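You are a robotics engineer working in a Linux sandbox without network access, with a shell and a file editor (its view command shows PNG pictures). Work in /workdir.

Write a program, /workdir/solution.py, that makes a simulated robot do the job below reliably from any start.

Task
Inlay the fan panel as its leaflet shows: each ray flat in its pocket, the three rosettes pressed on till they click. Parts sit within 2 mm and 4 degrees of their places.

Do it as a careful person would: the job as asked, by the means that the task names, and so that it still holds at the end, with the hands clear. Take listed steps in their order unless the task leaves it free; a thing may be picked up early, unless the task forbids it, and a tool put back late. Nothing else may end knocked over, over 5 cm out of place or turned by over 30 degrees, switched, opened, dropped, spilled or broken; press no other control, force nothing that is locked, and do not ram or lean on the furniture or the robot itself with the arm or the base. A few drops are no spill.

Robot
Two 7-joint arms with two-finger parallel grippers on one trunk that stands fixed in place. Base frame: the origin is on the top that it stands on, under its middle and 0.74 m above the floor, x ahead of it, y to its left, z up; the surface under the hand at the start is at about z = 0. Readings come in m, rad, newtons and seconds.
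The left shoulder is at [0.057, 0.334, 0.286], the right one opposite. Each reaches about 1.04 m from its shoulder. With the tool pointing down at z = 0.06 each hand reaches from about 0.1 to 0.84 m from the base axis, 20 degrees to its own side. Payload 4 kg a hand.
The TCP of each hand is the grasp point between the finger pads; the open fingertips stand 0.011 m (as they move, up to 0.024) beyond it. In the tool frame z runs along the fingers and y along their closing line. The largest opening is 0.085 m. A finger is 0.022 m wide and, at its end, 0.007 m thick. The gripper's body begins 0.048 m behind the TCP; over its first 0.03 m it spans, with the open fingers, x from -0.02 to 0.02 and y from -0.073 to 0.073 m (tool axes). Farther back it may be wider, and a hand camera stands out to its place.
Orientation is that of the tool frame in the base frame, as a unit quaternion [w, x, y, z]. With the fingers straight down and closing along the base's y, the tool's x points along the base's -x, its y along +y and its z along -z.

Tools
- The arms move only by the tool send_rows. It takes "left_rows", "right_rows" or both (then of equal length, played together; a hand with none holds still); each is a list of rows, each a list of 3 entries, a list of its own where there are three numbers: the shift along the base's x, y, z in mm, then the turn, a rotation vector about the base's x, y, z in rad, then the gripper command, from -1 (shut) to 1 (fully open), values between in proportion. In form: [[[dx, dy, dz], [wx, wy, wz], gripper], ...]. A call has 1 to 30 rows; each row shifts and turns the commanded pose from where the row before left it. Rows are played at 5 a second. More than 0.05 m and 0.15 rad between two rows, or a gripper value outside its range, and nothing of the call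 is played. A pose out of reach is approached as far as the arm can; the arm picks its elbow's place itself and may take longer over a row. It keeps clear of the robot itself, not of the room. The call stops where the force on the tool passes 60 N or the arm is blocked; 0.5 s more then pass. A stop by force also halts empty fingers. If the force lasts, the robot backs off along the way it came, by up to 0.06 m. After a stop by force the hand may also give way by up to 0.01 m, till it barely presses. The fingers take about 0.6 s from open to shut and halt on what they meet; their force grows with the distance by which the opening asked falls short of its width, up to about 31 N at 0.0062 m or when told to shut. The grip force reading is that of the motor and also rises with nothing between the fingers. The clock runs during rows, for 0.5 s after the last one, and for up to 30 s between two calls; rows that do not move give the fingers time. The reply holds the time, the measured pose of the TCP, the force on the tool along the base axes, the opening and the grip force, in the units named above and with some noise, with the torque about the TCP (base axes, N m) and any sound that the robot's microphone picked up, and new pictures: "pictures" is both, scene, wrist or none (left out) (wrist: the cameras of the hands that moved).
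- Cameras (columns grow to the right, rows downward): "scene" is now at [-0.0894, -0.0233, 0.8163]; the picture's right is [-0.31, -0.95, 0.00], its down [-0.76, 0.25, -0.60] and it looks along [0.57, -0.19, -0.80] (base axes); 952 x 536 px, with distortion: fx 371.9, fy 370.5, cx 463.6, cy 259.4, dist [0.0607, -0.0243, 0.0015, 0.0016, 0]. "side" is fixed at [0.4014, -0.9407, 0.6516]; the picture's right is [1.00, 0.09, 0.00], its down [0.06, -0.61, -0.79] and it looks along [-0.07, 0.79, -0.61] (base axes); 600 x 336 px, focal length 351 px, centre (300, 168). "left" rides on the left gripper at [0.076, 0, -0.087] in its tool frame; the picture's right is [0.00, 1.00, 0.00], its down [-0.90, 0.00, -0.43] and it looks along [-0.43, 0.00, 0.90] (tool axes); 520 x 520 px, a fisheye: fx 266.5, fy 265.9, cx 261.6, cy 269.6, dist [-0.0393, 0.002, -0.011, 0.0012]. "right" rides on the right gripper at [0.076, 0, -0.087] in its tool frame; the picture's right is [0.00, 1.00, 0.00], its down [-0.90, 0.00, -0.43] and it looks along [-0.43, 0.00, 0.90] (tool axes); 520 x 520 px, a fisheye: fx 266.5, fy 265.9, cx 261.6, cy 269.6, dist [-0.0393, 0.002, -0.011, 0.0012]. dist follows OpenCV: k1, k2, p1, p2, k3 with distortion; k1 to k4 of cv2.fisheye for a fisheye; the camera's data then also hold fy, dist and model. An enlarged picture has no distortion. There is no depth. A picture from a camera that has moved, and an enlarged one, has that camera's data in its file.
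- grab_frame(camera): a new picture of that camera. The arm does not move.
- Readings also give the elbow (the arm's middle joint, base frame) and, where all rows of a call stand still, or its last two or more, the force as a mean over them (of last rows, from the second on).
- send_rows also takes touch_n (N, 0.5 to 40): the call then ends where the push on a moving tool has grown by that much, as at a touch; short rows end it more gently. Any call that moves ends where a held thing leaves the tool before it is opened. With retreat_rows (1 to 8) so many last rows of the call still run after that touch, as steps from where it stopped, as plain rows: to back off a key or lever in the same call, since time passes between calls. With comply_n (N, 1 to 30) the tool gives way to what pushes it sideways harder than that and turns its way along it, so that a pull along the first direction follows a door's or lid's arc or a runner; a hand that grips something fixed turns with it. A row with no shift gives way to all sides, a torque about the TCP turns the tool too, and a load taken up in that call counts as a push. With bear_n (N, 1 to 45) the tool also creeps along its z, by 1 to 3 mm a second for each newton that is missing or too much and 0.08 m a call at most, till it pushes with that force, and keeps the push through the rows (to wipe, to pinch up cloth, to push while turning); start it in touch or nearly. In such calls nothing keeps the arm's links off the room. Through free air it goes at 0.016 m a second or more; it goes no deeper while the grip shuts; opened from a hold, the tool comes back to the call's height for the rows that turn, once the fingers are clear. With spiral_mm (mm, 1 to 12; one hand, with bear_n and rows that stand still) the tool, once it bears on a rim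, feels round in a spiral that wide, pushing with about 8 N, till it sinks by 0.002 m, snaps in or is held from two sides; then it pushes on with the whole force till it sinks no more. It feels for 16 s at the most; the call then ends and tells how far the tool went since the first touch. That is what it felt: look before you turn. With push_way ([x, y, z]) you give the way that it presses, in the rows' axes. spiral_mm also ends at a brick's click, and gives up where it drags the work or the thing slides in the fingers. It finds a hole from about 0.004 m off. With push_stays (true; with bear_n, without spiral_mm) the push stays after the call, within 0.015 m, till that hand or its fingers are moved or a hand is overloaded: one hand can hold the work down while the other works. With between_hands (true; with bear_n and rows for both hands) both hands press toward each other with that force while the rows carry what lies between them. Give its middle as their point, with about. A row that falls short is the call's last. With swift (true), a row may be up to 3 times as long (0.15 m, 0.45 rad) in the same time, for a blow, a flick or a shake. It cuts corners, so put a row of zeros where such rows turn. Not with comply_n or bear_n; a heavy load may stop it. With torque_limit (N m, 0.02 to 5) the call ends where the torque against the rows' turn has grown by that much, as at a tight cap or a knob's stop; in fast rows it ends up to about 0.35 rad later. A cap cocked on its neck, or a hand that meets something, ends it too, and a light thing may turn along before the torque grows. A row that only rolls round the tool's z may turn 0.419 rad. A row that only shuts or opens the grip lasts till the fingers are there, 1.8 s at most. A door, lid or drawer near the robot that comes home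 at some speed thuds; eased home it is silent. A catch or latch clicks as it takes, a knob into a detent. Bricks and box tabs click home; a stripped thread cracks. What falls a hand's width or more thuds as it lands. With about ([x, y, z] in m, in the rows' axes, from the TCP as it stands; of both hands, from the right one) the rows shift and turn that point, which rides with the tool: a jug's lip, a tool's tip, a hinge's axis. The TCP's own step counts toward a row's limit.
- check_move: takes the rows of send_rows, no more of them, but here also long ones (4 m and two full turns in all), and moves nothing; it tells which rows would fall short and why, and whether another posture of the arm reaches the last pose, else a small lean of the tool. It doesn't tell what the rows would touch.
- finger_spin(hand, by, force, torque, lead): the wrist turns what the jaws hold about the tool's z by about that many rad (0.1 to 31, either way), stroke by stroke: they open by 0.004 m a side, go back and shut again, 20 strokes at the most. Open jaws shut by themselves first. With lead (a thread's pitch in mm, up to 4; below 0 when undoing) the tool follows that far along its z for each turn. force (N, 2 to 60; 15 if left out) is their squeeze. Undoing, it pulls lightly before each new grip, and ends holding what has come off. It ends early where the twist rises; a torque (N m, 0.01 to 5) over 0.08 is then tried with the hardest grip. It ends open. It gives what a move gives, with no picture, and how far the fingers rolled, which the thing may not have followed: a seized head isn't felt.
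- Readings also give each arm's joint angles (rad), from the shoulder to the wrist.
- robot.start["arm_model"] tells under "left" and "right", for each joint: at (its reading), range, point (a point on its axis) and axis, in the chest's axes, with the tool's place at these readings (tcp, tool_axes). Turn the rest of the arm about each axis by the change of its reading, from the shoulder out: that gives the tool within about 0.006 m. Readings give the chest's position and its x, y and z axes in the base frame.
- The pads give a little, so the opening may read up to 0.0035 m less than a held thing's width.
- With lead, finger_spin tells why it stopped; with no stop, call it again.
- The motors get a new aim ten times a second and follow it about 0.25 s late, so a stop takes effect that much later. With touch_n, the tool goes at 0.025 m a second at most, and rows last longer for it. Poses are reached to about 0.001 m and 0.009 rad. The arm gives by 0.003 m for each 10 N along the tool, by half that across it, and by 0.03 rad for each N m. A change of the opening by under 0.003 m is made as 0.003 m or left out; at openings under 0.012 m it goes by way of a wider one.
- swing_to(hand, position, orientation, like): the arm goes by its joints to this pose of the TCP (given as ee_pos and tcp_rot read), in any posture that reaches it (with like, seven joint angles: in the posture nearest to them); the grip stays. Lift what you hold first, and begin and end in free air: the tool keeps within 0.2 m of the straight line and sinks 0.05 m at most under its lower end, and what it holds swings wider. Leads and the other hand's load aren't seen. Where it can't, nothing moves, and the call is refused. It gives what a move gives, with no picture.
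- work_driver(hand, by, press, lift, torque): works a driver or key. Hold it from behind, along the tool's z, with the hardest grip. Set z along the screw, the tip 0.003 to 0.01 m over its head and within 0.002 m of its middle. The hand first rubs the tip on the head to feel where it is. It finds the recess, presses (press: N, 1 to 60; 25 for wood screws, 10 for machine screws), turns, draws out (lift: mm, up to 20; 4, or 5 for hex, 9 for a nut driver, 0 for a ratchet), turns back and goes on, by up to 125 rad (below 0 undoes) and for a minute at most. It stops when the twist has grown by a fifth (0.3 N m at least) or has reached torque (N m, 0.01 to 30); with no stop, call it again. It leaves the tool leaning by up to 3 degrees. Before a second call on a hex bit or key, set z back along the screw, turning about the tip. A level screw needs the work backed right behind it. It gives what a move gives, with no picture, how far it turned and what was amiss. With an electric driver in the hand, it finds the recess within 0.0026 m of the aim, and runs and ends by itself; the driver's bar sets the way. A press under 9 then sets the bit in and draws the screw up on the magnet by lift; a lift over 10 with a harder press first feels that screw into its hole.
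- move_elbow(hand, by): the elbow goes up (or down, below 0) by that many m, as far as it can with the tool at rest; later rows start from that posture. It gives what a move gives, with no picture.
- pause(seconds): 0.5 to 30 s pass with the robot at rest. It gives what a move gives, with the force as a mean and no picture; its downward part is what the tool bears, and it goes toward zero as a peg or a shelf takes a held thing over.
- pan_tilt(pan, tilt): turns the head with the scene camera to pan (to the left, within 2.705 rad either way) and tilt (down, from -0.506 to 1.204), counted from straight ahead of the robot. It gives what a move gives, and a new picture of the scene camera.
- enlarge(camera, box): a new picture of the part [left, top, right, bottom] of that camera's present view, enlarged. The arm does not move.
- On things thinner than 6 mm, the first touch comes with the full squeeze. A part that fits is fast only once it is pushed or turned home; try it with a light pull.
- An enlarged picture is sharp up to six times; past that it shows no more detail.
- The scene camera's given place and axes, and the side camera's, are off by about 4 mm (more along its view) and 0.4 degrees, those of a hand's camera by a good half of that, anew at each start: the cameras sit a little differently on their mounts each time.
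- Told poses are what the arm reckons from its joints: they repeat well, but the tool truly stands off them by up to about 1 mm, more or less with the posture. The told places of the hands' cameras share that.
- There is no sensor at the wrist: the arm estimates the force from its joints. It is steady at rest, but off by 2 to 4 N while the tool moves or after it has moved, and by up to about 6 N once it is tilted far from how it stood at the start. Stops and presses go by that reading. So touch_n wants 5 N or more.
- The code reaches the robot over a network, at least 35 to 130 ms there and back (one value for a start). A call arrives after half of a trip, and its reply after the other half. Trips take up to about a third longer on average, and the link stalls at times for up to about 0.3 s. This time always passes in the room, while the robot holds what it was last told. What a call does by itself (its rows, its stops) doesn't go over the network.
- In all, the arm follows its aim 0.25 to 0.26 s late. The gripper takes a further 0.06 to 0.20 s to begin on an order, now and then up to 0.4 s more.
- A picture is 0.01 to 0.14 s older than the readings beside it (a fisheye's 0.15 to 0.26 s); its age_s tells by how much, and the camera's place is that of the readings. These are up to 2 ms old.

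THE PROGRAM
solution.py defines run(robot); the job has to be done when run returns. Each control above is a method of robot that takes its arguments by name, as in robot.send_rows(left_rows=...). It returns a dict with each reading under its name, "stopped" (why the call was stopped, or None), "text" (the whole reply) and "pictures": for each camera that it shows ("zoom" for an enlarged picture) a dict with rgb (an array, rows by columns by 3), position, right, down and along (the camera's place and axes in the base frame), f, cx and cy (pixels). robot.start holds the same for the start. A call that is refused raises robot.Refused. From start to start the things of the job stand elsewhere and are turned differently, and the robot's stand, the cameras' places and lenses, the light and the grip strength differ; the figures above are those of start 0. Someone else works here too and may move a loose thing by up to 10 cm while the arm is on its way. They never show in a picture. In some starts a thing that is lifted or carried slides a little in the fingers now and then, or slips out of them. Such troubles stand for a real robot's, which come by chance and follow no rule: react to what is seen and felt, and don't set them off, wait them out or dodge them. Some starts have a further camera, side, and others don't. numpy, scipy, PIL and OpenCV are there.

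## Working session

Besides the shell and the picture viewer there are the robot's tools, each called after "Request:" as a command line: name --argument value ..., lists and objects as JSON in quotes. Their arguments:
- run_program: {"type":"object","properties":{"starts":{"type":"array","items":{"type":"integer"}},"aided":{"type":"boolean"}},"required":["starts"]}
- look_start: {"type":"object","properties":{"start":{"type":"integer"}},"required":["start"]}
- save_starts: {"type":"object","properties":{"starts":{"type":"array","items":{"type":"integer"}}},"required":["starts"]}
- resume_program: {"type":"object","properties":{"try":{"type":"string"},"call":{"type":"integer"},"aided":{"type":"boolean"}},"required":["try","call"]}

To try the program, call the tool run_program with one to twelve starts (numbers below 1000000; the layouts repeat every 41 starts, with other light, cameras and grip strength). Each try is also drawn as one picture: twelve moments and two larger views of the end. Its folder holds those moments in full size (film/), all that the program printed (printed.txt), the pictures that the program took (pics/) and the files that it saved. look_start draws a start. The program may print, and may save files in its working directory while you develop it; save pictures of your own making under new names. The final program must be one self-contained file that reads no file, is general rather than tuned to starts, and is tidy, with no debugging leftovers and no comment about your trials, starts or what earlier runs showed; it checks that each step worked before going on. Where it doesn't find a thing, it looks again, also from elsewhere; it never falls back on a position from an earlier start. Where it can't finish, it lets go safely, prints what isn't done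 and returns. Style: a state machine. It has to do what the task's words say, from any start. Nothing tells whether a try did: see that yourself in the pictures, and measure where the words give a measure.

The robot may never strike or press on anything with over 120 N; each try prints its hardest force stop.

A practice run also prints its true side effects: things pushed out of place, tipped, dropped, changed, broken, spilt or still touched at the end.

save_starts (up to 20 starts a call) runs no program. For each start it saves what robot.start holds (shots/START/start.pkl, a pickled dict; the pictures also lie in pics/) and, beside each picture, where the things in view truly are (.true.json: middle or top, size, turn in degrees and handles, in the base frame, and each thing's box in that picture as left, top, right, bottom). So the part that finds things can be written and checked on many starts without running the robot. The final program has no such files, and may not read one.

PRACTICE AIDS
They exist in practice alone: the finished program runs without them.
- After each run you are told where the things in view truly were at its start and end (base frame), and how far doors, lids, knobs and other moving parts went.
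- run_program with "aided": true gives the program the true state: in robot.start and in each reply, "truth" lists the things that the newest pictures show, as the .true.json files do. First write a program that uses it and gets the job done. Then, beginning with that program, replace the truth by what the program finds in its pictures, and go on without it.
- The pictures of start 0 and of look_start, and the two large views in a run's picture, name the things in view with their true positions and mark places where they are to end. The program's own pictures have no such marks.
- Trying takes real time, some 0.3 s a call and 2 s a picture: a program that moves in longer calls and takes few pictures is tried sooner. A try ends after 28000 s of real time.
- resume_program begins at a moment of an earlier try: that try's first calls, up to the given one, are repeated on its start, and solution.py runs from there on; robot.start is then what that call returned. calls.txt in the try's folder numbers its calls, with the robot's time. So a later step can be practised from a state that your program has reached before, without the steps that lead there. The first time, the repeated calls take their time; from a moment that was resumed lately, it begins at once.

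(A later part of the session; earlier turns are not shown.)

```bash
cd /workdir && ls && wc -l main.py && sed -n 1,420p main.py
```

```text
dev
main.py
mk.sh
pics
runs
shots
solution.py
start0
tmp
tools.py
v.png
v2.png
1269 main.py
"""Inlay the fan panel: nine rays into their pockets, then three rosettes onto their pegs.

Everything is found with the hand cameras, by fitting the known shapes to the edges in a picture.
A held part and the panel are measured from the same camera place, so that the errors of arm and
camera cancel where it counts. Lengths are in mm, angles in rad, poses are 4 x 4 matrices.
"""
from contextlib import suppress
from dataclasses import dataclass
from functools import partial
from itertools import product

import cv2
import numpy as np
from numpy.linalg import inv, norm
from scipy.optimize import least_squares, linear_sum_assignment
from scipy.spatial.transform import Rotation


# ------------------------------------------------------------------ geometry

def frame(shift=(0, 0, 0), turn=(0, 0, 0)):
    pose = np.eye(4)
    pose[:3, :3] = Rotation.from_rotvec(turn).as_matrix()
    pose[:3, 3] = shift
    return pose


def level(x=0, y=0, z=0, yaw=0):
    return frame((x, y, z), (0, 0, yaw))


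def raised(pose, by):
    return level(z=by) @ pose


def put(pose, points):
    return np.asarray(points, float) @ pose[:3, :3].T + pose[:3, 3]


def turn_of(pose):
    return Rotation.from_matrix(pose[:3, :3]).as_rotvec()


def yaw_of(pose):
    return np.arctan2(pose[1, 0], pose[0, 0])


def tilt_of(pose):
    return np.arccos(np.clip(pose[2, 2], -1, 1))


def wrap(angle, period=2 * np.pi):
    return (angle + period / 2) % period - period / 2


def gap(a, b):
    """Distance and angle between two poses."""
    between = inv(a) @ b
    return norm(between[:3, 3]), norm(turn_of(between))


def blend(a, b, share):
    """The pose that lies this share of the way from a to b."""
    between = inv(a) @ b
    return a @ frame(share * between[:3, 3], share * turn_of(between))


def circle(x, y, radius, count=32):
    angles = np.arange(count) * 2 * np.pi / count
    return np.c_[x + radius * np.cos(angles), y + radius * np.sin(angles)]


def mirrored(half):
    """Anticlockwise outline from its lower half, given from the left end to the right end."""
    half = np.array(half, float)
    return np.vstack([half, half[-2:0:-1] * (1, -1)])


def inset(outline, by):
    side = np.roll(outline, -1, 0) - outline
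    after = side[:, ::-1] * (-1, 1) / norm(side, axis=1, keepdims=True)
    before = np.roll(after, 1, 0)
    return outline + by * (after + before) / (1 + (after * before).sum(1, keepdims=True))


def layers(*rings):
    """Corners of a convex solid from its (outline, height) rings."""
    return np.vstack([np.c_[outline, np.full(len(outline), z)] for outline, z in rings])


def block(xs, ys, zs):
    return np.array([(x, y, z) for x in np.linspace(*xs, 3) for y in np.linspace(*ys, 3) for z in zs])


def along_sides(corners, counts):
    """Points and directions along a closed line, so many on each of its sides."""
    sides = np.roll(corners, -1, 0) - corners
    index = np.repeat(np.arange(len(corners)), counts)
    share = (np.arange(len(index)) - (np.cumsum(counts) - counts)[index] + 0.5) / counts[index]
    return corners[index] + share[:, None] * sides[index], sides[index]


ANY, DARKER_INSIDE, NEW_MATERIAL = range(3)     # what marks an edge in a picture
EDGE = np.dtype([("point", float, 3), ("direction", float, 3), ("kind", int), ("wall", float), ("weight", float)])


def edge_samples(points, directions, kind, wall=0.0, weight=1.0):
    """Points on an edge; wall is the height of a face that rises from it to a second edge."""
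    samples = np.zeros(len(points), EDGE)
    for name, value in zip(EDGE.names, (points, directions, kind, wall, weight)):
        samples[name] = value
    return samples


# ------------------------------------------------------------------ the kit

DOWN = np.diag([-1.0, 1.0, -1.0, 1.0])      # the tool pointing down, at no yaw
FINGERTIP = np.array([(-11, 0, 24), (11, 0, 24)], float)      # its corners when shut, in the tool's frame
LEANS = (0, 5, -5, 10, -10, 15, -15, 20, -20, 26, -26, 32, 38, 44)      # degrees; the camera rises with them
PART_HEIGHT = 23.0
BOARD_TOP, POCKET_FLOOR, PANEL_TOP, HUB_TOP, PEG_HEIGHT = 9.0, 20.0, 27.0, 32.0, 10.0


def tips_at(tool, x, z):
    """The tool, shifted till its shut fingertips stand over (x, 0) and reach down to z."""
    tips = put(tool, FINGERTIP)
    return frame((x - tips[:, 0].mean(), -tips[:, 1].mean(), z - tips[:, 2].min())) @ tool


@dataclass(eq=False)
class Shape:
    """A part in its own frame, whose origin is the middle of its underside."""
    name: str
    outline: np.ndarray
    body: list              # convex solids
    wall: float             # the height of the body's upright side
    handle: np.ndarray      # the ridge or boss that the fingers take
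    width: float            # of the handle where it is taken
    shoulder: float         # the height down to which the fingertips may go
    entry: float            # how far over its home it first meets the panel
    petals: int             # 1 for a ray

    def edges(self, view, pose):
        """Samples of the silhouettes of body and handle."""
        solids = self.body + [self.handle]
        covered = view.cover([put(pose, solid) for solid in solids])
        found = []
        for solid in solids:
            pixels = view.pixels(put(pose, solid))
            hull = cv2.convexHull(pixels.astype(np.float32), returnPoints=False)[:, 0]
            lengths = norm(np.roll(pixels[hull], -1, 0) - pixels[hull], axis=1)
            points, directions = along_sides(solid[hull], np.ceil(lengths / 5).astype(int).clip(0, 150))
            at, outward = view.across(pose, points, directions)
            outer = view.pick(covered, at + 2.5 * outward) == 0
            samples = edge_samples(points, directions, np.where(outer, NEW_MATERIAL, ANY),
                                   (self.wall - points[:, 2]).clip(0), np.where(outer, 1.0, 0.4))
            found.append(samples[points[:, 2] > self.shoulder + 4 if solid is self.handle else outer])
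        return np.concatenate(found)

    def solids(self, pose):
        return [put(pose, solid) for solid in self.body + [self.handle]]

    def apart(self, pose, other):
        """The most by which the outline at one pose stands beside that at another, seen from above."""
        rim = layers((self.outline, 0))
        return norm((put(pose, rim) - put(other, rim))[:, :2], axis=1).max()

    def grips(self):
        """(lean in degrees, pose of the tool in the part's frame) for each way to take the handle."""
        headings = (0, np.pi) if self.petals == 1 else np.arange(12) * np.pi / 6
        for heading in headings:
            for lean in LEANS:
                tool = level(yaw=heading) @ frame(turn=(0, np.radians(lean), 0)) @ DOWN
                along = 0 if self.petals > 1 else np.clip(18 + 50 * tool[0, 2], 18, 36)
                yield lean, tips_at(tool, along, self.shoulder)


def ray_shape():
    outline = mirrored([(-62.5, 0), (-57.95, -5.36), (36.35, -21.97), (54.6, -17.1), (62.5, 0)])
    plate = layers((inset(outline, 1.2), 0), (outline, 2), (outline, 10), (inset(outline, 1.6), 12))
    ridge = layers(*[(circle(x, 0, radius - less, 12), z) for x, radius in ((-21.5, 5.5), (38.2, 10.5))
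                     for z, less in ((12, 0), (20.3, 0), (22, 0.4), (PART_HEIGHT, 3))])
    return Shape("ray", outline, [plate], 10, ridge, width=20, shoulder=12.5, entry=PANEL_TOP - POCKET_FLOOR, petals=1)


def rosette_shape(name, petals, radii, boss):
    angles = np.linspace(-1, 1, 9) * np.pi / petals
    radii = np.r_[radii[:0:-1], radii]
    rims = [np.c_[radii * np.cos(angles + turn), radii * np.sin(angles + turn)]
            for turn in np.arange(petals) * 2 * np.pi / petals]
    wedges = [np.vstack([rim, np.roll(rim[[0, -1]], 1, 0) * -0.2]) for rim in rims]
    knob = layers(*[(circle(0, 0, boss * share), z)
                    for z, share in ((4.5, 1), (17.6, 1), (21, 0.72), (PART_HEIGHT, 0.35))])
    return Shape(name, np.vstack(rims), [layers((wedge, 0), (wedge, 4.5)) for wedge in wedges], 4.5, knob,
                 width=2 * boss, shoulder=9.0, entry=PEG_HEIGHT, petals=petals)


RAY = ray_shape()
LARGE = rosette_shape("large rosette", 12, [47.1, 46.7, 45.5, 43.6, 41.5], 15.0)
SMALL = rosette_shape("small rosette", 8, [21.15, 20.95, 20.4, 19.6, 18.6], 9.6)

# The panel's frame has its origin on the table under the hub; the fan opens toward +y.
POCKET_ANGLES = np.radians(np.arange(10, 180, 20))
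POCKET = mirrored([(36.44, 0), (41.38, -5.84), (136.11, -22.51), (154.61, -17.49), (162.8, 0)])
PANEL_OUTLINE = np.vstack([circle(0, 0, 176, 120)[:61], [(-184, 0), (-184, -52), (184, -52), (184, 0)]])
PANEL_MIDDLE = (0, 60, PANEL_TOP)


def rim_samples(corners, kind):
    lengths = norm(np.roll(corners, -1, 0) - corners, axis=1)
    return edge_samples(*along_sides(corners, np.ceil(lengths / 3).astype(int)), kind)


POCKET_RIMS = [rim_samples(put(level(yaw=angle), layers((POCKET, PANEL_TOP))), DARKER_INSIDE)
               for angle in POCKET_ANGLES]
HUB_RIM = rim_samples(layers((circle(0, 0, 30, 48), HUB_TOP)), ANY)
PANEL_RIM = rim_samples(layers((PANEL_OUTLINE, PANEL_TOP)), NEW_MATERIAL)


def panel_edges(view, pose, inlaid=()):
    """Samples of the rims of hub and pockets and of the panel's silhouette, where no inlaid part hides them."""
    rim = PANEL_RIM.copy()
    facing = np.cross(rim["direction"], put(inv(pose), view.pose[:3, 3]) - rim["point"])[:, 2] < 0
    rim["point"][facing, 2], rim["wall"][facing] = 0, PANEL_TOP
    samples = np.concatenate(POCKET_RIMS + [HUB_RIM, rim])
    hidden = view.cover([solid for place in inlaid for solid in place.shape.solids(pose @ place.pose)], margin=2)
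    return samples[view.pick(hidden, view.pixels(put(pose, samples["point"]))) == 0]


@dataclass(eq=False)
class Place:
    """Where a part belongs, in the panel's frame."""
    name: str
    step: int               # in the leaflet
    shape: Shape
    wood: str
    pose: np.ndarray
    filled: bool = False
    attempts: int = 0

    def poses(self, panel):
        """The poses of the part at home, one for each petal that may point along the panel."""
        petals = self.shape.petals
        return [panel @ self.pose @ level(yaw=2 * np.pi * k / petals) for k in range(petals)]

    def miss(self, panel, pose):
        """How far a part at this pose is from home: sideways, upward, and its angle."""
        home = min(self.poses(panel), key=lambda home: gap(home, pose)[1])
        off = inv(home) @ pose
        return norm(off[:2, 3]), off[2, 3], norm(turn_of(off))


def leaflet_places():
    woods = "walnut lime cherry lime walnut lime cherry lime walnut".split()
    steps = {"walnut": 2, "cherry": 3, "lime": 4}
    places = [Place(f"{wood} ray in pocket {k + 1}", steps[wood], RAY, wood,
                    level(yaw=angle) @ level(99.7, 0, POCKET_FLOOR))
              for k, (wood, angle) in enumerate(zip(woods, POCKET_ANGLES))]
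    places.append(Place("large rosette", 5, LARGE, "cherry", level(0, 0, HUB_TOP)))
    places += [Place(f"{side} small rosette", 6, SMALL, "walnut", level(x, -27, PANEL_TOP))
               for side, x in (("right", 158), ("left", -158))]
    return places


@dataclass(eq=False)
class Part:
    shape: Shape
    wood: str
    pose: np.ndarray
    support: float = 0.0    # the share of its outline that the picture bore out


# ------------------------------------------------------------------ seeing

# Tones (log green, log red/green, log green/blue), counted from that of the oak panel.
TONES = {"walnut": (-0.7, 0.04, -0.28), "cherry": (-0.35, 0.25, -0.03), "lime": (0.24, -0.12, -0.22),
         "oak": (-0.1, 0.0, 0.0), "shaded oak": (-0.7, 0.05, 0.08), "table": (-0.2, -0.41, -0.28),
         "board": (-0.05, -0.28, -0.5), "paper": (0.5, -0.17, -0.36), "grey": (-1.0, -0.19, -0.39),
         "yellow": (0.1, 0.0, 0.7)}
TONE_SPREAD = (0.35, 0.06, 0.1)
OPPONENT = np.array([[0.3, 0.5, 0.2], [1.2, -1.2, 0], [0.5, 0.5, -1.0]], np.float32)
NUDGES = [frame(nudge[:3], nudge[3:]) for nudge in 1e-4 * np.eye(6)]
CELL = 3.0                                  # mm for each cell of a view from above


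def tones(rgb):
    logs = np.log(np.asarray(rgb, np.float32) + 4)
    return np.stack([logs[..., 1], logs[..., 0] - logs[..., 1], logs[..., 1] - logs[..., 2]], -1)


def unlikeness(seen, material):
    return (((seen - TONES[material]) / TONE_SPREAD) ** 2).sum(-1)


def likeness(rgb, oak):
    """For each material, how likely it is that the colours show it."""
    seen = tones(rgb) - oak
    misfit = np.array([unlikeness(seen, material) for material in TONES])
    weights = np.exp((misfit.min(0) - misfit) / 2)
    return dict(zip(TONES, (weights / weights.sum(0)).astype(np.float32)))


def camera_pose(picture):
    axes = np.array([picture["right"], picture["down"], picture["along"]], float).T
    return frame(1000 * np.array(picture["position"]), Rotation.from_matrix(axes).as_rotvec())


def project(lens, points):
    """Pixels of points that are given in the camera's frame."""
    flat = points[..., :2] / np.maximum(points[..., 2:], 1.0)
    if lens.get("model") == "fisheye":
        radius = np.maximum(norm(flat, axis=-1, keepdims=True), 1e-9)
        angle = np.arctan(radius).clip(0, 1.25)
        flat = flat / radius * angle * np.polyval([*lens["dist"][::-1], 1], angle ** 2)
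    return flat * (lens["f"], lens.get("fy", lens["f"])) + (lens["cx"], lens["cy"])


def gripper_solids(tool, opening):
    """Blocks that hold the fingers and their links at this opening."""
    half = opening / 2
    tip = 24 - 52.5 * (1 - np.sqrt(1 - ((half - 4.8) / 57.15) ** 2))
    blocks = [block((-12, 12), (half - 1, half + 8), (tip - 40, tip + 1)),
              block((-9, 9), (half, half + 15), (tip - 40, tip - 3)),
              block((-15, 15), (half - 1, half + 22), (tip - 52, tip - 32)),
              block((-21, 21), (half / 2 + 5, half / 2 + 28), (-75, tip - 47)),
              block((-21, 21), (half / 2 + 28, half / 2 + 52), (-75, tip - 47)),
              block((-30, 38), (0, 45), (-90, -66))]
    blocks += [corners * (1, -1, 1) for corners in blocks]
    return [put(tool, corners) for corners in blocks]


class View:
    """A picture of a hand camera, with what is known to stand in the way masked out."""

    def __init__(self, picture, hand):
        self.lens = picture
        self.rgb = np.ascontiguousarray(picture["rgb"])
        self.told = camera_pose(picture)
        self.pose = self.told @ hand.camera_error
        self.inverse = inv(self.pose)
        self.colours = cv2.GaussianBlur(self.rgb.astype(np.float32) @ OPPONENT.T, (0, 0), 0.8)
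        self.hues = cv2.GaussianBlur(np.ascontiguousarray(tones(self.rgb)[..., 1:]), (0, 0), 1.1)
        height, width = self.rgb.shape[:2]
        self.clear = np.zeros((height, width), np.uint8)
        self.clear[4:-4, 4:-4] = 1
        if picture.get("model") == "fisheye":
            rows, columns = np.ogrid[:height, :width]
            self.clear[np.hypot(columns - picture["cx"], rows - picture["cy"]) > 0.93 * picture["f"]] = 0
        self.hide(gripper_solids(hand.pose, hand.opening))

    def pixels(self, points):
        return project(self.lens, put(self.inverse, points))

    def pick(self, image, pixels):
        """The image's values at these pixels; 0 outside of it."""
        height, width = image.shape[:2]
        columns, rows = np.rint(pixels).astype(int).T
        inside = (columns >= 0) & (columns < width) & (rows >= 0) & (rows < height)
        return image[rows.clip(0, height - 1), columns.clip(0, width - 1)] * inside

    def cover(self, solids, margin=0):
        """A mask of the convex solids, grown by so many pixels."""
        mask = np.zeros_like(self.clear)
        for solid in solids:
            hull = cv2.convexHull(np.rint(self.pixels(solid).clip(-4000, 4000) * 4).astype(np.int32))
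            cv2.fillConvexPoly(mask, hull, 1, shift=2)
        return cv2.dilate(mask, np.ones((2 * margin + 1,) * 2, np.uint8))

    def hide(self, solids):
        self.clear[self.cover(solids, margin=3) > 0] = 0

    def across(self, pose, points, directions):
        """Where points of a line appear, and the line's normal there."""
        at = self.pixels(put(pose, points))
        step = directions / norm(directions, axis=1, keepdims=True) * 0.05
        tangent = self.pixels(put(pose, points + step)) - at
        return at, tangent[:, ::-1] * (1, -1) / (norm(tangent, axis=1, keepdims=True) + 1e-12)

    @staticmethod
    def slopes(image, at, normal, offsets):
        """The image's change along each normal, at each of the offsets."""
        tangent = normal[:, ::-1] * (-1, 1)
        offsets = np.r_[offsets[0] - 0.5, offsets, offsets[-1] + 0.5]
        grid = (at[:, None, None] + offsets[:, None, None] * normal[:, None, None]
                + np.arange(-2, 3)[:, None] * tangent[:, None, None]).reshape(len(at), -1, 2)
        profile = cv2.remap(image, grid.astype(np.float32), None, cv2.INTER_CUBIC,
                            borderMode=cv2.BORDER_REPLICATE).reshape(len(at), len(offsets), 5, -1).mean(2)
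        return profile[:, 2:] - profile[:, :-2]

    def seek(self, pose, samples, reach):
        """The samples in sight, how each shifts with the pose, and the offset and strength of its edge."""
        at, normal = self.across(pose, samples["point"], samples["direction"])
        seen = self.pick(self.clear, at) > 0
        samples, at, normal = samples[seen], at[seen], normal[seen]
        if len(samples) < 25:
            return None
        offsets = np.arange(-reach - 0.5, reach + 0.51, 0.5)
        kind = samples["kind"][:, None]
        slope = self.slopes(self.colours, at, normal, offsets)
        size = np.where(kind == DARKER_INSIDE, (-slope[..., 0]).clip(0), norm(slope, axis=2))
        wall_top = self.pixels(put(pose, samples["point"] + samples["wall"][:, None] * (0, 0, 1)))
        hue, second = (norm(self.slopes(self.hues, line, normal, offsets), axis=2) for line in (at, wall_top))
        merit = np.where(kind == NEW_MATERIAL, np.sqrt(size) * (hue + np.minimum(second, 2 * hue)), size)
        before, peak, after = size[:, :-2], size[:, 1:-1], size[:, 2:]
        merit = merit[:, 1:-1] * (peak > before) * (peak >= after) * np.exp(-0.5 * (offsets[1:-1] / reach) ** 2)
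        best = np.arange(len(at)), merit.argmax(1)
        fine = 0.25 * (before - after)[best] / np.minimum((before - 2 * peak + after)[best], -1e-6)
        real = (merit[best] > 0) & ((kind[:, 0] != NEW_MATERIAL) | (hue[:, 1:-1][best] > 0.012))
        shifts = [((self.pixels(put(pose @ nudge, samples["point"])) - at) * normal).sum(1) / 1e-4 for nudge in NUDGES]
        return samples, np.stack(shifts, 1), offsets[1:-1][best[1]] + fine.clip(-0.5, 0.5), peak[best] * real

    def from_above(self, z):
        """The picture laid on the level z: colours, where they count, and each cell's place."""
        span = np.arange(-1.05, 1.05, CELL / (self.pose[2, 3] - z)) * (self.pose[2, 3] - z)
        xs, ys = np.meshgrid(span + self.pose[0, 3], span + self.pose[1, 3])
        places = np.stack([xs, ys, np.full_like(xs, z)], -1)
        grid = self.pixels(places).astype(np.float32)
        rgb = cv2.remap(cv2.GaussianBlur(self.rgb, (0, 0), 0.7), grid, None, cv2.INTER_LINEAR)
        return rgb, cv2.remap(self.clear, grid, None, cv2.INTER_NEAREST).astype(np.float32), places
```

```bash
cd /workdir && sed -n 420,860p main.py
```

```text
def fit(views, edges, start, spread, reaches):
    """Move a pose till its edges lie on the pictures', held to the start by the spread of each axis.

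    Gives the pose and the share of the visible outline that has an edge under it, in the worst view.
    """
    pose, support = start, 0.0
    prior = np.diag(1 / np.square(spread, dtype=float))
    for reach in reaches:
        found = [view.seek(pose, edges(view, pose), reach) for view in views]
        if None in found:
            return start, 0.0
        samples, slopes, offset, strength = map(np.concatenate, zip(*found))
        drift = inv(start) @ pose
        pull = prior @ np.r_[drift[:3, 3], turn_of(drift)]
        step = np.zeros(6)
        for scale in np.maximum(reach * np.array([1, 0.5, 0.3, 0.2, 0.2]), 0.4):
            weight = samples["weight"] * (strength / 8).clip(0, 1) / (1 + ((offset - slopes @ step) / scale) ** 2)
            weighted = slopes.T * weight / max(1.0, scale) ** 2
            step = np.linalg.solve(weighted @ slopes + prior, weighted @ offset - pull)
        pose = pose @ frame(step[:3], step[3:])
        support = min(np.average((np.abs(offset - slopes @ step) < 0.9 * len(views)) & (strength > 2.5),
                                 weights=samples["weight"] ** 3) for samples, slopes, offset, strength in found)
    return pose, support


def best_of(fits):
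    return max(fits, key=lambda fitted: fitted[1])


def matches(mask, valid, outline, angles, cell, border):
    """For each cell, how well the outline set there encloses the mask, and at which of the angles."""
    half = int((norm(outline, axis=1).max() + border) / cell) + 2
    evidence = ((mask - 0.3) * valid).astype(np.float32)
    best, turned = np.full(mask.shape, -1, np.float32), np.zeros(mask.shape)
    for angle in angles:
        corners = put(level(yaw=angle), layers((outline, 0)))[:, :2] / cell + half
        inside = cv2.fillPoly(np.zeros((2 * half + 1,) * 2, np.uint8), [np.rint(corners * 8).astype(np.int32)],
                              1, shift=3)
        distance = cv2.distanceTransform(1 - inside, cv2.DIST_L2, 3) * cell
        around = (distance > 0) & (distance <= border)
        score = cv2.filter2D(evidence, -1, inside / inside.sum() - around / around.sum(),
                             borderType=cv2.BORDER_CONSTANT)
        turned[score > best] = angle
        best = np.maximum(best, score)
    return best, turned


def fit_panel(view, guess, inlaid=(), spread=(10, 10, 0.1, 0.001, 0.001, 0.1), reaches=(6, 4, 2, 2)):
    """The panel's pose near the guess, and its support."""
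    return fit([view], partial(panel_edges, inlaid=inlaid), guess, spread, reaches)


def find_panel(view, inlaid):
    """The panel's pose wherever it lies in the view, or None."""
    rgb, valid, places = (image[::2, ::2] for image in view.from_above(PANEL_TOP))
    warmth = tones(rgb)[..., 1:].sum(-1)
    wooden = np.clip((warmth - np.percentile(warmth[valid > 0], 15) - 0.2) / 0.15, 0, 1)
    score, turned = matches(wooden, valid, PANEL_OUTLINE - PANEL_MIDDLE[:2], np.radians(np.arange(0, 360, 4)),
                            2 * CELL, 16)
    cell = np.unravel_index(score.argmax(), score.shape)
    guess = level(*places[cell], turned[cell]) @ frame(np.negative(PANEL_MIDDLE))
    spread = (20, 20, 5, 0.01, 0.01, 0.1)
    near, _ = fit_panel(view, guess, inlaid, spread, (10, 8, 6, 4))
    pose, support = best_of(fit_panel(view, near @ level(yaw=np.radians(20 * pockets)), inlaid, spread)
                            for pockets in range(-4, 5))
    return pose if support > 0.75 else None


def find_leaflet(views, oak):
    """The middle of the leaflet's foot, a wide edge with paper behind it and none before, or None."""
    kernel = np.zeros((int(LEAFLET_WIDTH / CELL) | 1, 25), np.float32)
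    kernel[:, 14:] = 1 / kernel[:, 14:].size
    for view in views:
        rgb, valid, places = view.from_above(0)
        paper = likeness(rgb, oak)["paper"] * valid
        behind, before = (cv2.filter2D(paper, -1, side, borderType=cv2.BORDER_CONSTANT)
                          for side in (kernel, kernel[:, ::-1].copy()))
        score = behind - before
        cell = np.unravel_index((score - places[..., 0] / 1000).argmax(), score.shape)
        if score[cell] > 0.42:
            return places[cell]
    return None


def wood_at(view, shape, pose, oak):
    """The wood that the view shows on a part at this pose, or None."""
    spots = np.vstack([layers((shape.outline * share, 10)) for share in (0.2, 0.35, 0.5, 0.65, 0.8)])
    pixels = view.pixels(put(pose, spots))
    columns, rows = np.rint(pixels[view.pick(view.clear, pixels) > 0]).astype(int).T
    if len(rows) < 5:
        return None
    seen = tones(np.median(view.rgb[rows, columns], 0)) - oak
    misfit, wood = min((unlikeness(seen, wood), wood) for wood in ("walnut", "cherry", "lime"))
    return wood if misfit < 12 else None


def on_panel(panel, point, margin=0.0):
    x, y, _ = put(inv(panel), point)
    return cv2.pointPolygonTest(PANEL_OUTLINE.astype(np.float32), (x, y), True) > -margin


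def find_parts(view, kinds, oak, panel, inlaid):
    """The loose parts of these (shape, wood) kinds that a wide view shows."""
    rgb, valid, places = view.from_above(BOARD_TOP + 11)
    masks, parts = likeness(rgb, oak), []
    for shape, wood in kinds:
        angles = np.arange(0, 2 * np.pi, np.radians(6)) if shape is RAY else np.arange(4) * np.pi / 2 / shape.petals
        alike = [solid for place in inlaid if place.wood == wood for solid in place.shape.solids(panel @ place.pose)]
        taken = view.pick(view.cover(alike), view.pixels(places).reshape(-1, 2)).reshape(valid.shape)
        score, turned = matches(masks[wood], valid * (1 - taken), shape.outline, angles, CELL, 10)
        for _ in range(8):
            cell = np.unravel_index(score.argmax(), score.shape)
            if score[cell] < 0.4:
                break
            middle, eye = places[cell], view.pose[:3, 3]
            ground = PANEL_TOP if on_panel(panel, middle) else BOARD_TOP
            middle = middle + (eye - middle) * (ground - BOARD_TOP) / (eye[2] - middle[2])
            guess = level(*middle[:2], ground, turned[cell])
            pose, support = fit([view], shape.edges, guess, (10, 10, 4, 0.15, 0.1, 0.2), (6, 4, 3, 2, 2))
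            if support > 0.7 and wood_at(view, shape, pose, oak) == wood:
                parts.append(Part(shape, wood, pose, support))
            score[norm(places - places[cell], axis=-1) < 28] = -1
    return parts


def fit_part(views, shape, guess, spread):
    """Pose and support of a part near the guess in close views; other tilts are tried if need be."""
    scale = views[0].lens["f"] / put(views[0].inverse, guess[:3, 3])[2]
    reaches = [*np.rint(np.clip(scale * np.array([5, 3.5, 2, 1.2]), 3, 36)), 3, 2, 2]
    best = best_of(fit(views, shape.edges, guess, spread, reaches[first:]) for first in (3, 0))
    for turn in np.kron(np.diag(np.minimum(spread[3:], (0.35, 0.15, 0.15))), [[1], [-1]]):
        if best[1] > 0.85:
            break
        start = guess @ frame((0, 0, 8), turn) @ level(z=-8)
        best = best_of([best, fit(views, shape.edges, start, spread, reaches)])
    return best


# ------------------------------------------------------------------ moving

WRIST = (0, 0, -310)                        # the wrist's centre in the tool's frame
WRIST_RANGE = (252, 718)                    # its distances from the shoulder that the elbow allows
LANE_X = 330.0                              # out of the shoulders' dead zones, short of the leaflet
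LEAFLET_WIDTH, LEAFLET_HEIGHT, LEAFLET_DEPTH, LEAFLET_SLOPE = 420.0, 265.0, 195.0, 0.6
COLUMNS = np.array([(15, 0, 58, 130), (60, 330, 52, 330), (60, -330, 52, 330)])     # x, y, radius, height
HAND_BALLS = np.array([(0, 0, 5, 22), (0, 35, -45, 30), (0, -35, -45, 30), (76, 0, -90, 28),
                       (-58, 0, -100, 28), (45, 0, -155, 50), (0, 0, -150, 48), (0, 0, -230, 48),
                       (0, 0, -310, 58)], float)


def wrists_apart(a, b):
    return norm(put(a, WRIST) - put(b, WRIST))


def clearance(tools, leaflet, load=None):
    """The least room between a hand at these poses, with its load, and the leaflet, wall and robot."""
    balls = HAND_BALLS if load is None else np.vstack([HAND_BALLS, np.c_[load, np.full(len(load), 5)]])
    x, y, z = np.concatenate([put(tool, balls[:, :3]) for tool in tools]).T
    rooms = [np.maximum(np.hypot(x - cx, y - cy) - radius, z - height) for cx, cy, radius, height in COLUMNS]
    if leaflet is not None:
        face = (leaflet[0] + LEAFLET_SLOPE * z - x) / np.hypot(1, LEAFLET_SLOPE)
        rooms.append(np.max([face, np.abs(y - leaflet[1]) - LEAFLET_WIDTH / 2, z - LEAFLET_HEIGHT], 0))
        rooms.append(leaflet[0] + LEAFLET_DEPTH - x)
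    return (np.min(rooms, 0) - np.tile(balls[:, 3], len(tools))).min()


class Hand:
    """One arm with its gripper and camera."""

    def __init__(self, robot, name):
        self.robot, self.name = robot, name
        self.side = 1 if name == "left" else -1
        self.shoulder = np.array([60.0, 330.0 * self.side, 286.0])
        self.camera_error = np.eye(4)
        self.oak = None
        self.parked = False
        self.clicked = False
        self.shunned = []                   # poses that the arm fell short of
        self.grip = 1.0
        self.read(robot.start)
        self.aim = self.pose                # where the rows sent so far lead; the arm scatters about it
        self.lens = robot.start["pictures"].get(name) or robot.grab_frame(camera=name)["pictures"][name]
        self.mount = inv(self.pose) @ camera_pose(self.lens)
        self.first_view = View(self.lens, self)

    def read(self, reply):
        self.reply = reply
        self.clicked |= "snap" in str(reply.get("heard")) or "click" in str(reply.get("heard"))
        w, x, y, z = reply[f"{self.name}_tcp_rot"]
        self.pose = frame(1000 * np.array(reply[f"{self.name}_ee_pos"]), Rotation.from_quat((x, y, z, w)).as_rotvec())
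        self.opening = 1000 * reply[f"{self.name}_grip_width"]
        self.push = reply[f"{self.name}_wrist_force"][2]
        joints, bearing = reply[f"{self.name}_joint angles"], self.bearing(self.pose)
        rough = bearing + self.side * (np.pi - joints[6])
        self.yaw = rough + wrap(self.split(self.pose)[1] - rough)
        self.twisted = abs(joints[0] + self.side * bearing) > 1.2

    @staticmethod
    def split(pose):
        """A tool pose as its lean from straight down (a rotation vector) and its yaw."""
        axis = np.cross((0, 0, -1), pose[:3, 2])
        lean = axis / max(norm(axis), 1e-12) * np.arccos(np.clip(-pose[2, 2], -1, 1))
        return lean, yaw_of(frame(turn=-lean) @ pose @ DOWN)

    def bearing(self, pose):
        """The direction from the shoulder to the wrist, seen from above."""
        x, y, _ = put(pose, WRIST) - self.shoulder
        return np.arctan2(y, x)

    def winding(self, pose):
        """The yaw by which to reach a pose, and how far that winds the wrist from mid-range."""
        middle = self.bearing(pose) + np.pi * self.side
        wound = wrap(self.split(pose)[1] - middle)
        return middle + wound, abs(wound)

    def reaches(self, pose):
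        return WRIST_RANGE[0] < norm(put(pose, WRIST) - self.shoulder) < WRIST_RANGE[1]

    def path(self, start, yaw, goals, step, swing=0.13):
        """Poses from the start through the goals, no more than step and swing apart, and the last yaw."""
        poses = []
        for goal in goals:
            (lean, _), (goal_lean, goal_yaw) = self.split(start), self.split(goal)
            shift, turn = goal[:3, 3] - start[:3, 3], wrap(goal_yaw - yaw)
            if abs(turn) > 0.35 or norm(shift[:2]) > 100:
                turn = self.winding(goal)[0] - yaw
            count = int(max(norm(shift) / step, (abs(turn) + norm(goal_lean - lean)) / swing)) + 1
            poses += [frame(start[:3, 3] + share * shift, lean + share * (goal_lean - lean))
                      @ level(yaw=yaw + share * turn) @ DOWN for share in np.arange(1, count + 1) / count]
            start, yaw = goal, yaw + turn
        return poses, yaw

    def route(self, start, yaw, goal, leaflet, load=None):
        """Goals that lead to a pose: straight, or by way of the free lane where that has more room."""
        def in_lane(pose):
            return level(x=LANE_X - pose[0, 3]) @ pose

        def merit(goals):
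            poses = self.path(start, yaw, goals, 30, 0.25)[0]
            return min(clearance(poses, leaflet, load), 20) - 10 * sum(not self.reaches(pose) for pose in poses)

        return max(([goal], [in_lane(start), goal], [in_lane(goal), goal], [in_lane(start), in_lane(goal), goal]),
                   key=lambda goals: merit(goals) - len(goals))

    def rows(self, poses):
        return [[(after[:3, 3] - before[:3, 3]).tolist(), turn_of(after @ inv(before)).tolist(), self.grip]
                for before, after in zip([self.aim] + poses, poses)]

    def can_follow(self, goals):
        rows = self.rows(self.path(self.aim, self.yaw, goals, 400, 0.8)[0])
        try:
            return "fall short" not in self.robot.check_move(**{f"{self.name}_rows": rows})["text"]
        except self.robot.Refused:
            return False

    def send(self, poses, **options):
        """Play one row to each pose; tells whether all were played to their end."""
        self.parked = False
        self.read(self.robot.send_rows(**{f"{self.name}_rows": self.rows(poses)}, **options))
        played = self.reply["stopped"] is None and "out of reach" not in self.reply["text"]
        self.aim = blend(poses[-1], self.pose, 0.35) if played and "bear_n" not in options else self.pose
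        return played

    def move(self, *goals, step=35, **options):
        """Go through the goals and come to rest; tells whether the hand arrived."""
        poses = self.path(self.aim, self.yaw, goals, step)[0] + [goals[-1]]
        legs = np.array_split(poses, len(poses) // 28 + 1)
        return all(self.send(list(leg), **options) for leg in legs) and gap(self.pose, goals[-1])[0] < 6

    def swing(self, pose):
        """Go to a pose by the joints, into the plain posture with the elbow up and a little outward."""
        x, y, z, w = Rotation.from_matrix(pose[:3, :3]).as_quat()
        bearing, yaw = self.bearing(pose), self.winding(pose)[0]
        like = [-self.side * bearing - 0.4, 0.4, -0.5, 1.5, 0, 1.3, np.pi - self.side * (yaw - bearing)]
        self.read(self.robot.swing_to(hand=self.name, position=(pose[:3, 3] / 1000).tolist(),
                                      orientation=[w, x, y, z], like=like))
        self.aim = self.pose

    def open_to(self, opening):
        self.grip = float(np.clip(opening / 42.5 - 1, -1, 1))
        self.send([self.aim] * 3)

    def bear(self, force, **options):
        """Push down with this force, and keep pushing."""
        self.send([self.aim] * 5, bear_n=force, push_way=[0, 0, -1], **options)

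    def ease(self):
        """Take back the push till the hand barely presses."""
        depth = self.pose[2, 3]
        for _ in range(5):
            if self.push < 3 or self.pose[2, 3] > depth + 0.7:
                break
            self.send([raised(self.aim, 0.28 * self.push)] * 3)
            self.aim = self.pose

    def wide_view(self):
        return View(self.robot.grab_frame(camera=self.name)["pictures"][self.name], self)

    def close_view(self, shape, pose, margin):
        """An enlarged view of a part at this pose."""
        rim = shape.outline * (1 + margin / norm(shape.outline, axis=1, keepdims=True))
        points = put(pose, layers((rim, 0), (rim * 0.8, PART_HEIGHT)))
        pixels = project(self.lens, put(inv(self.pose @ self.mount @ self.camera_error), points))
        size = np.array(self.lens["rgb"].shape[1::-1])
        low = np.clip(pixels.min(0), 0, size - 60)
        high = np.clip(pixels.max(0), low + 50, size - 1)
        reply = self.robot.enlarge(camera=self.name, box=[int(value) for value in (*low, *high)])
        return View(reply["pictures"]["zoom"], self)


def calibrate(sightings):
    """The camera's error on its mount, and the panel's pose, from (told camera pose, panel in camera) pairs.

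    The third value is the largest disagreement that is left between the sightings.
    """
    marks = layers((circle(0, 60, 110, 6), PANEL_TOP))
    first = sightings[0][0] @ sightings[0][1]

    def unpack(values):
        return frame(values[:3], values[3:6]), level(*values[6:8], 0, values[8])

    def misfit(values):
        error, panel = unpack(values)
        return np.concatenate([(put(told @ error @ seen, marks) - put(panel, marks)).ravel()
                               for told, seen in sightings] + [values[:6] * (0.6, 0.6, 0.3, 350, 350, 350)])

    solved = least_squares(misfit, np.r_[np.zeros(6), first[:2, 3], yaw_of(first)], x_scale="jac")
    return *unpack(solved.x), np.abs(solved.fun[:-6]).max()


# ------------------------------------------------------------------ the job

HOVER = 45.0                                # over a grip, for looking
CARRY_Z = 62.0                              # a carried part's underside clears all that is inlaid
LOOK_Z, PARK_Z, SEARCH_Z = 240.0, 260.0, 300.0
MOST_ATTEMPTS, MOST_STEPS, MOST_COST = 12, 900, 100.0
LYING = (15, 15, 6, 0.3, 0.2, 0.3)          # how far a fit may move a part that lies loose
HELD = (6, 6, 4, 0.15, 0.15, 0.15)          # a rosette between the fingers
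HELD_RAY = (6, 6, 4, 0.002, 0.004, 0.15)    # a ray, whose flat sides keep it from rolling
SLIPPED_RAY = (6, 6, 4, 0.002, 0.15, 0.15)  # and one that has pitched in the fingers


class Stuck(Exception):
    """The job can't go on."""


@dataclass(eq=False)
class Plan:
    hand: Hand
    part: Part
    place: Place
    grip: np.ndarray        # the tool in the part's frame
    petal: int              # which of the place's poses the part is to take
    cost: float

    @property
    def pick(self):
        return self.part.pose @ self.grip

    @property
    def held(self):
        """The part's pose while it is in the fingers."""
        return self.hand.pose @ inv(self.grip)

    def home(self, panel):
        return self.place.poses(panel)[self.petal]

    def touch(self, panel):
        """The tool's pose with its shut fingertips on the middle of the part at home."""
        return self.home(panel) @ tips_at(self.grip, 0, PART_HEIGHT)


class Job:
    """The state machine: each state is a method that returns the next one, or None at the end."""

    def __init__(self, robot):
        self.robot = robot
        self.hands = [Hand(robot, "right"), Hand(robot, "left")]
        self.places = leaflet_places()
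        self.panel = None
        self.leaflet = None
        self.loose = []
        self.plan = None
        self.holding = False
        self.searches = 0

    def run(self):
        state = self.find_panel
        try:
            for _ in range(MOST_STEPS):
                state = state()
                if state is None:
                    break
        except (Stuck, self.robot.Refused) as reason:
            print(f"Stopping: {reason}")
        self.let_go()
        missing = [place.name for place in self.places if not place.filled]
        print("Not done: " + ", ".join(missing) if missing else "The fan panel is inlaid.")

    # ---- helpers

    def travel(self, hand, goal, load=None):
        """Bring a hand to a pose, never lower on the way than at the higher end."""
        top = max(hand.pose[2, 3], goal[2, 3]) if load is not None else max(min(hand.pose[2, 3], 130), goal[2, 3], 105)
        return hand.move(*self.way(hand, hand.pose, hand.yaw, goal, min(top, 130), load))

    def way(self, hand, start, yaw, goal, floor, load=None):
        """Goals from a start to a pose that cross the table with the TCP at the floor's height or over."""
        distance, angle = gap(start, goal)
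        if distance < 25 and angle < 0.3:
            return [goal]
        up, over = (raised(pose, max(floor - pose[2, 3], 0)) for pose in (start, goal))
        goals = [up] + hand.route(up, yaw, over, self.leaflet, load) + [goal]
        return [pose for before, pose in zip([start] + goals, goals) if max(gap(before, pose)) > 0.01]

    def look_pose(self, hand, x, y, z=LOOK_Z, yaw=0.0):
        """A pose from which the hand's camera looks down on (x, y), or as near to that as it reaches."""
        least = hand.side * hand.bearing(level(x, y) @ DOWN) + 0.5
        pose = level(x, y, z, hand.side * max(hand.side * yaw, least)) @ level(x=10) @ DOWN
        for _ in range(40):
            if hand.reaches(pose):
                break
            outward = (put(pose, WRIST) - hand.shoulder) * (1, 1, 0)
            pose = frame(outward / norm(outward) * (10 if norm(outward) < 400 else -10)) @ pose
        return pose

    def park(self, hand):
        """Take a hand out of the way, and set its arm right."""
        if hand.parked:
            return
        goal = level(400, 570 * hand.side, PARK_Z, np.clip(hand.yaw * hand.side, 1.3, 5.5) * hand.side) @ DOWN
        if not self.travel(hand, goal):
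            hand.move(raised(hand.pose, PARK_Z - hand.pose[2, 3]))
        with suppress(self.robot.Refused):
            hand.swing(goal)
        hand.parked = True

    def make_way_for(self, hand):
        for other in self.hands:
```

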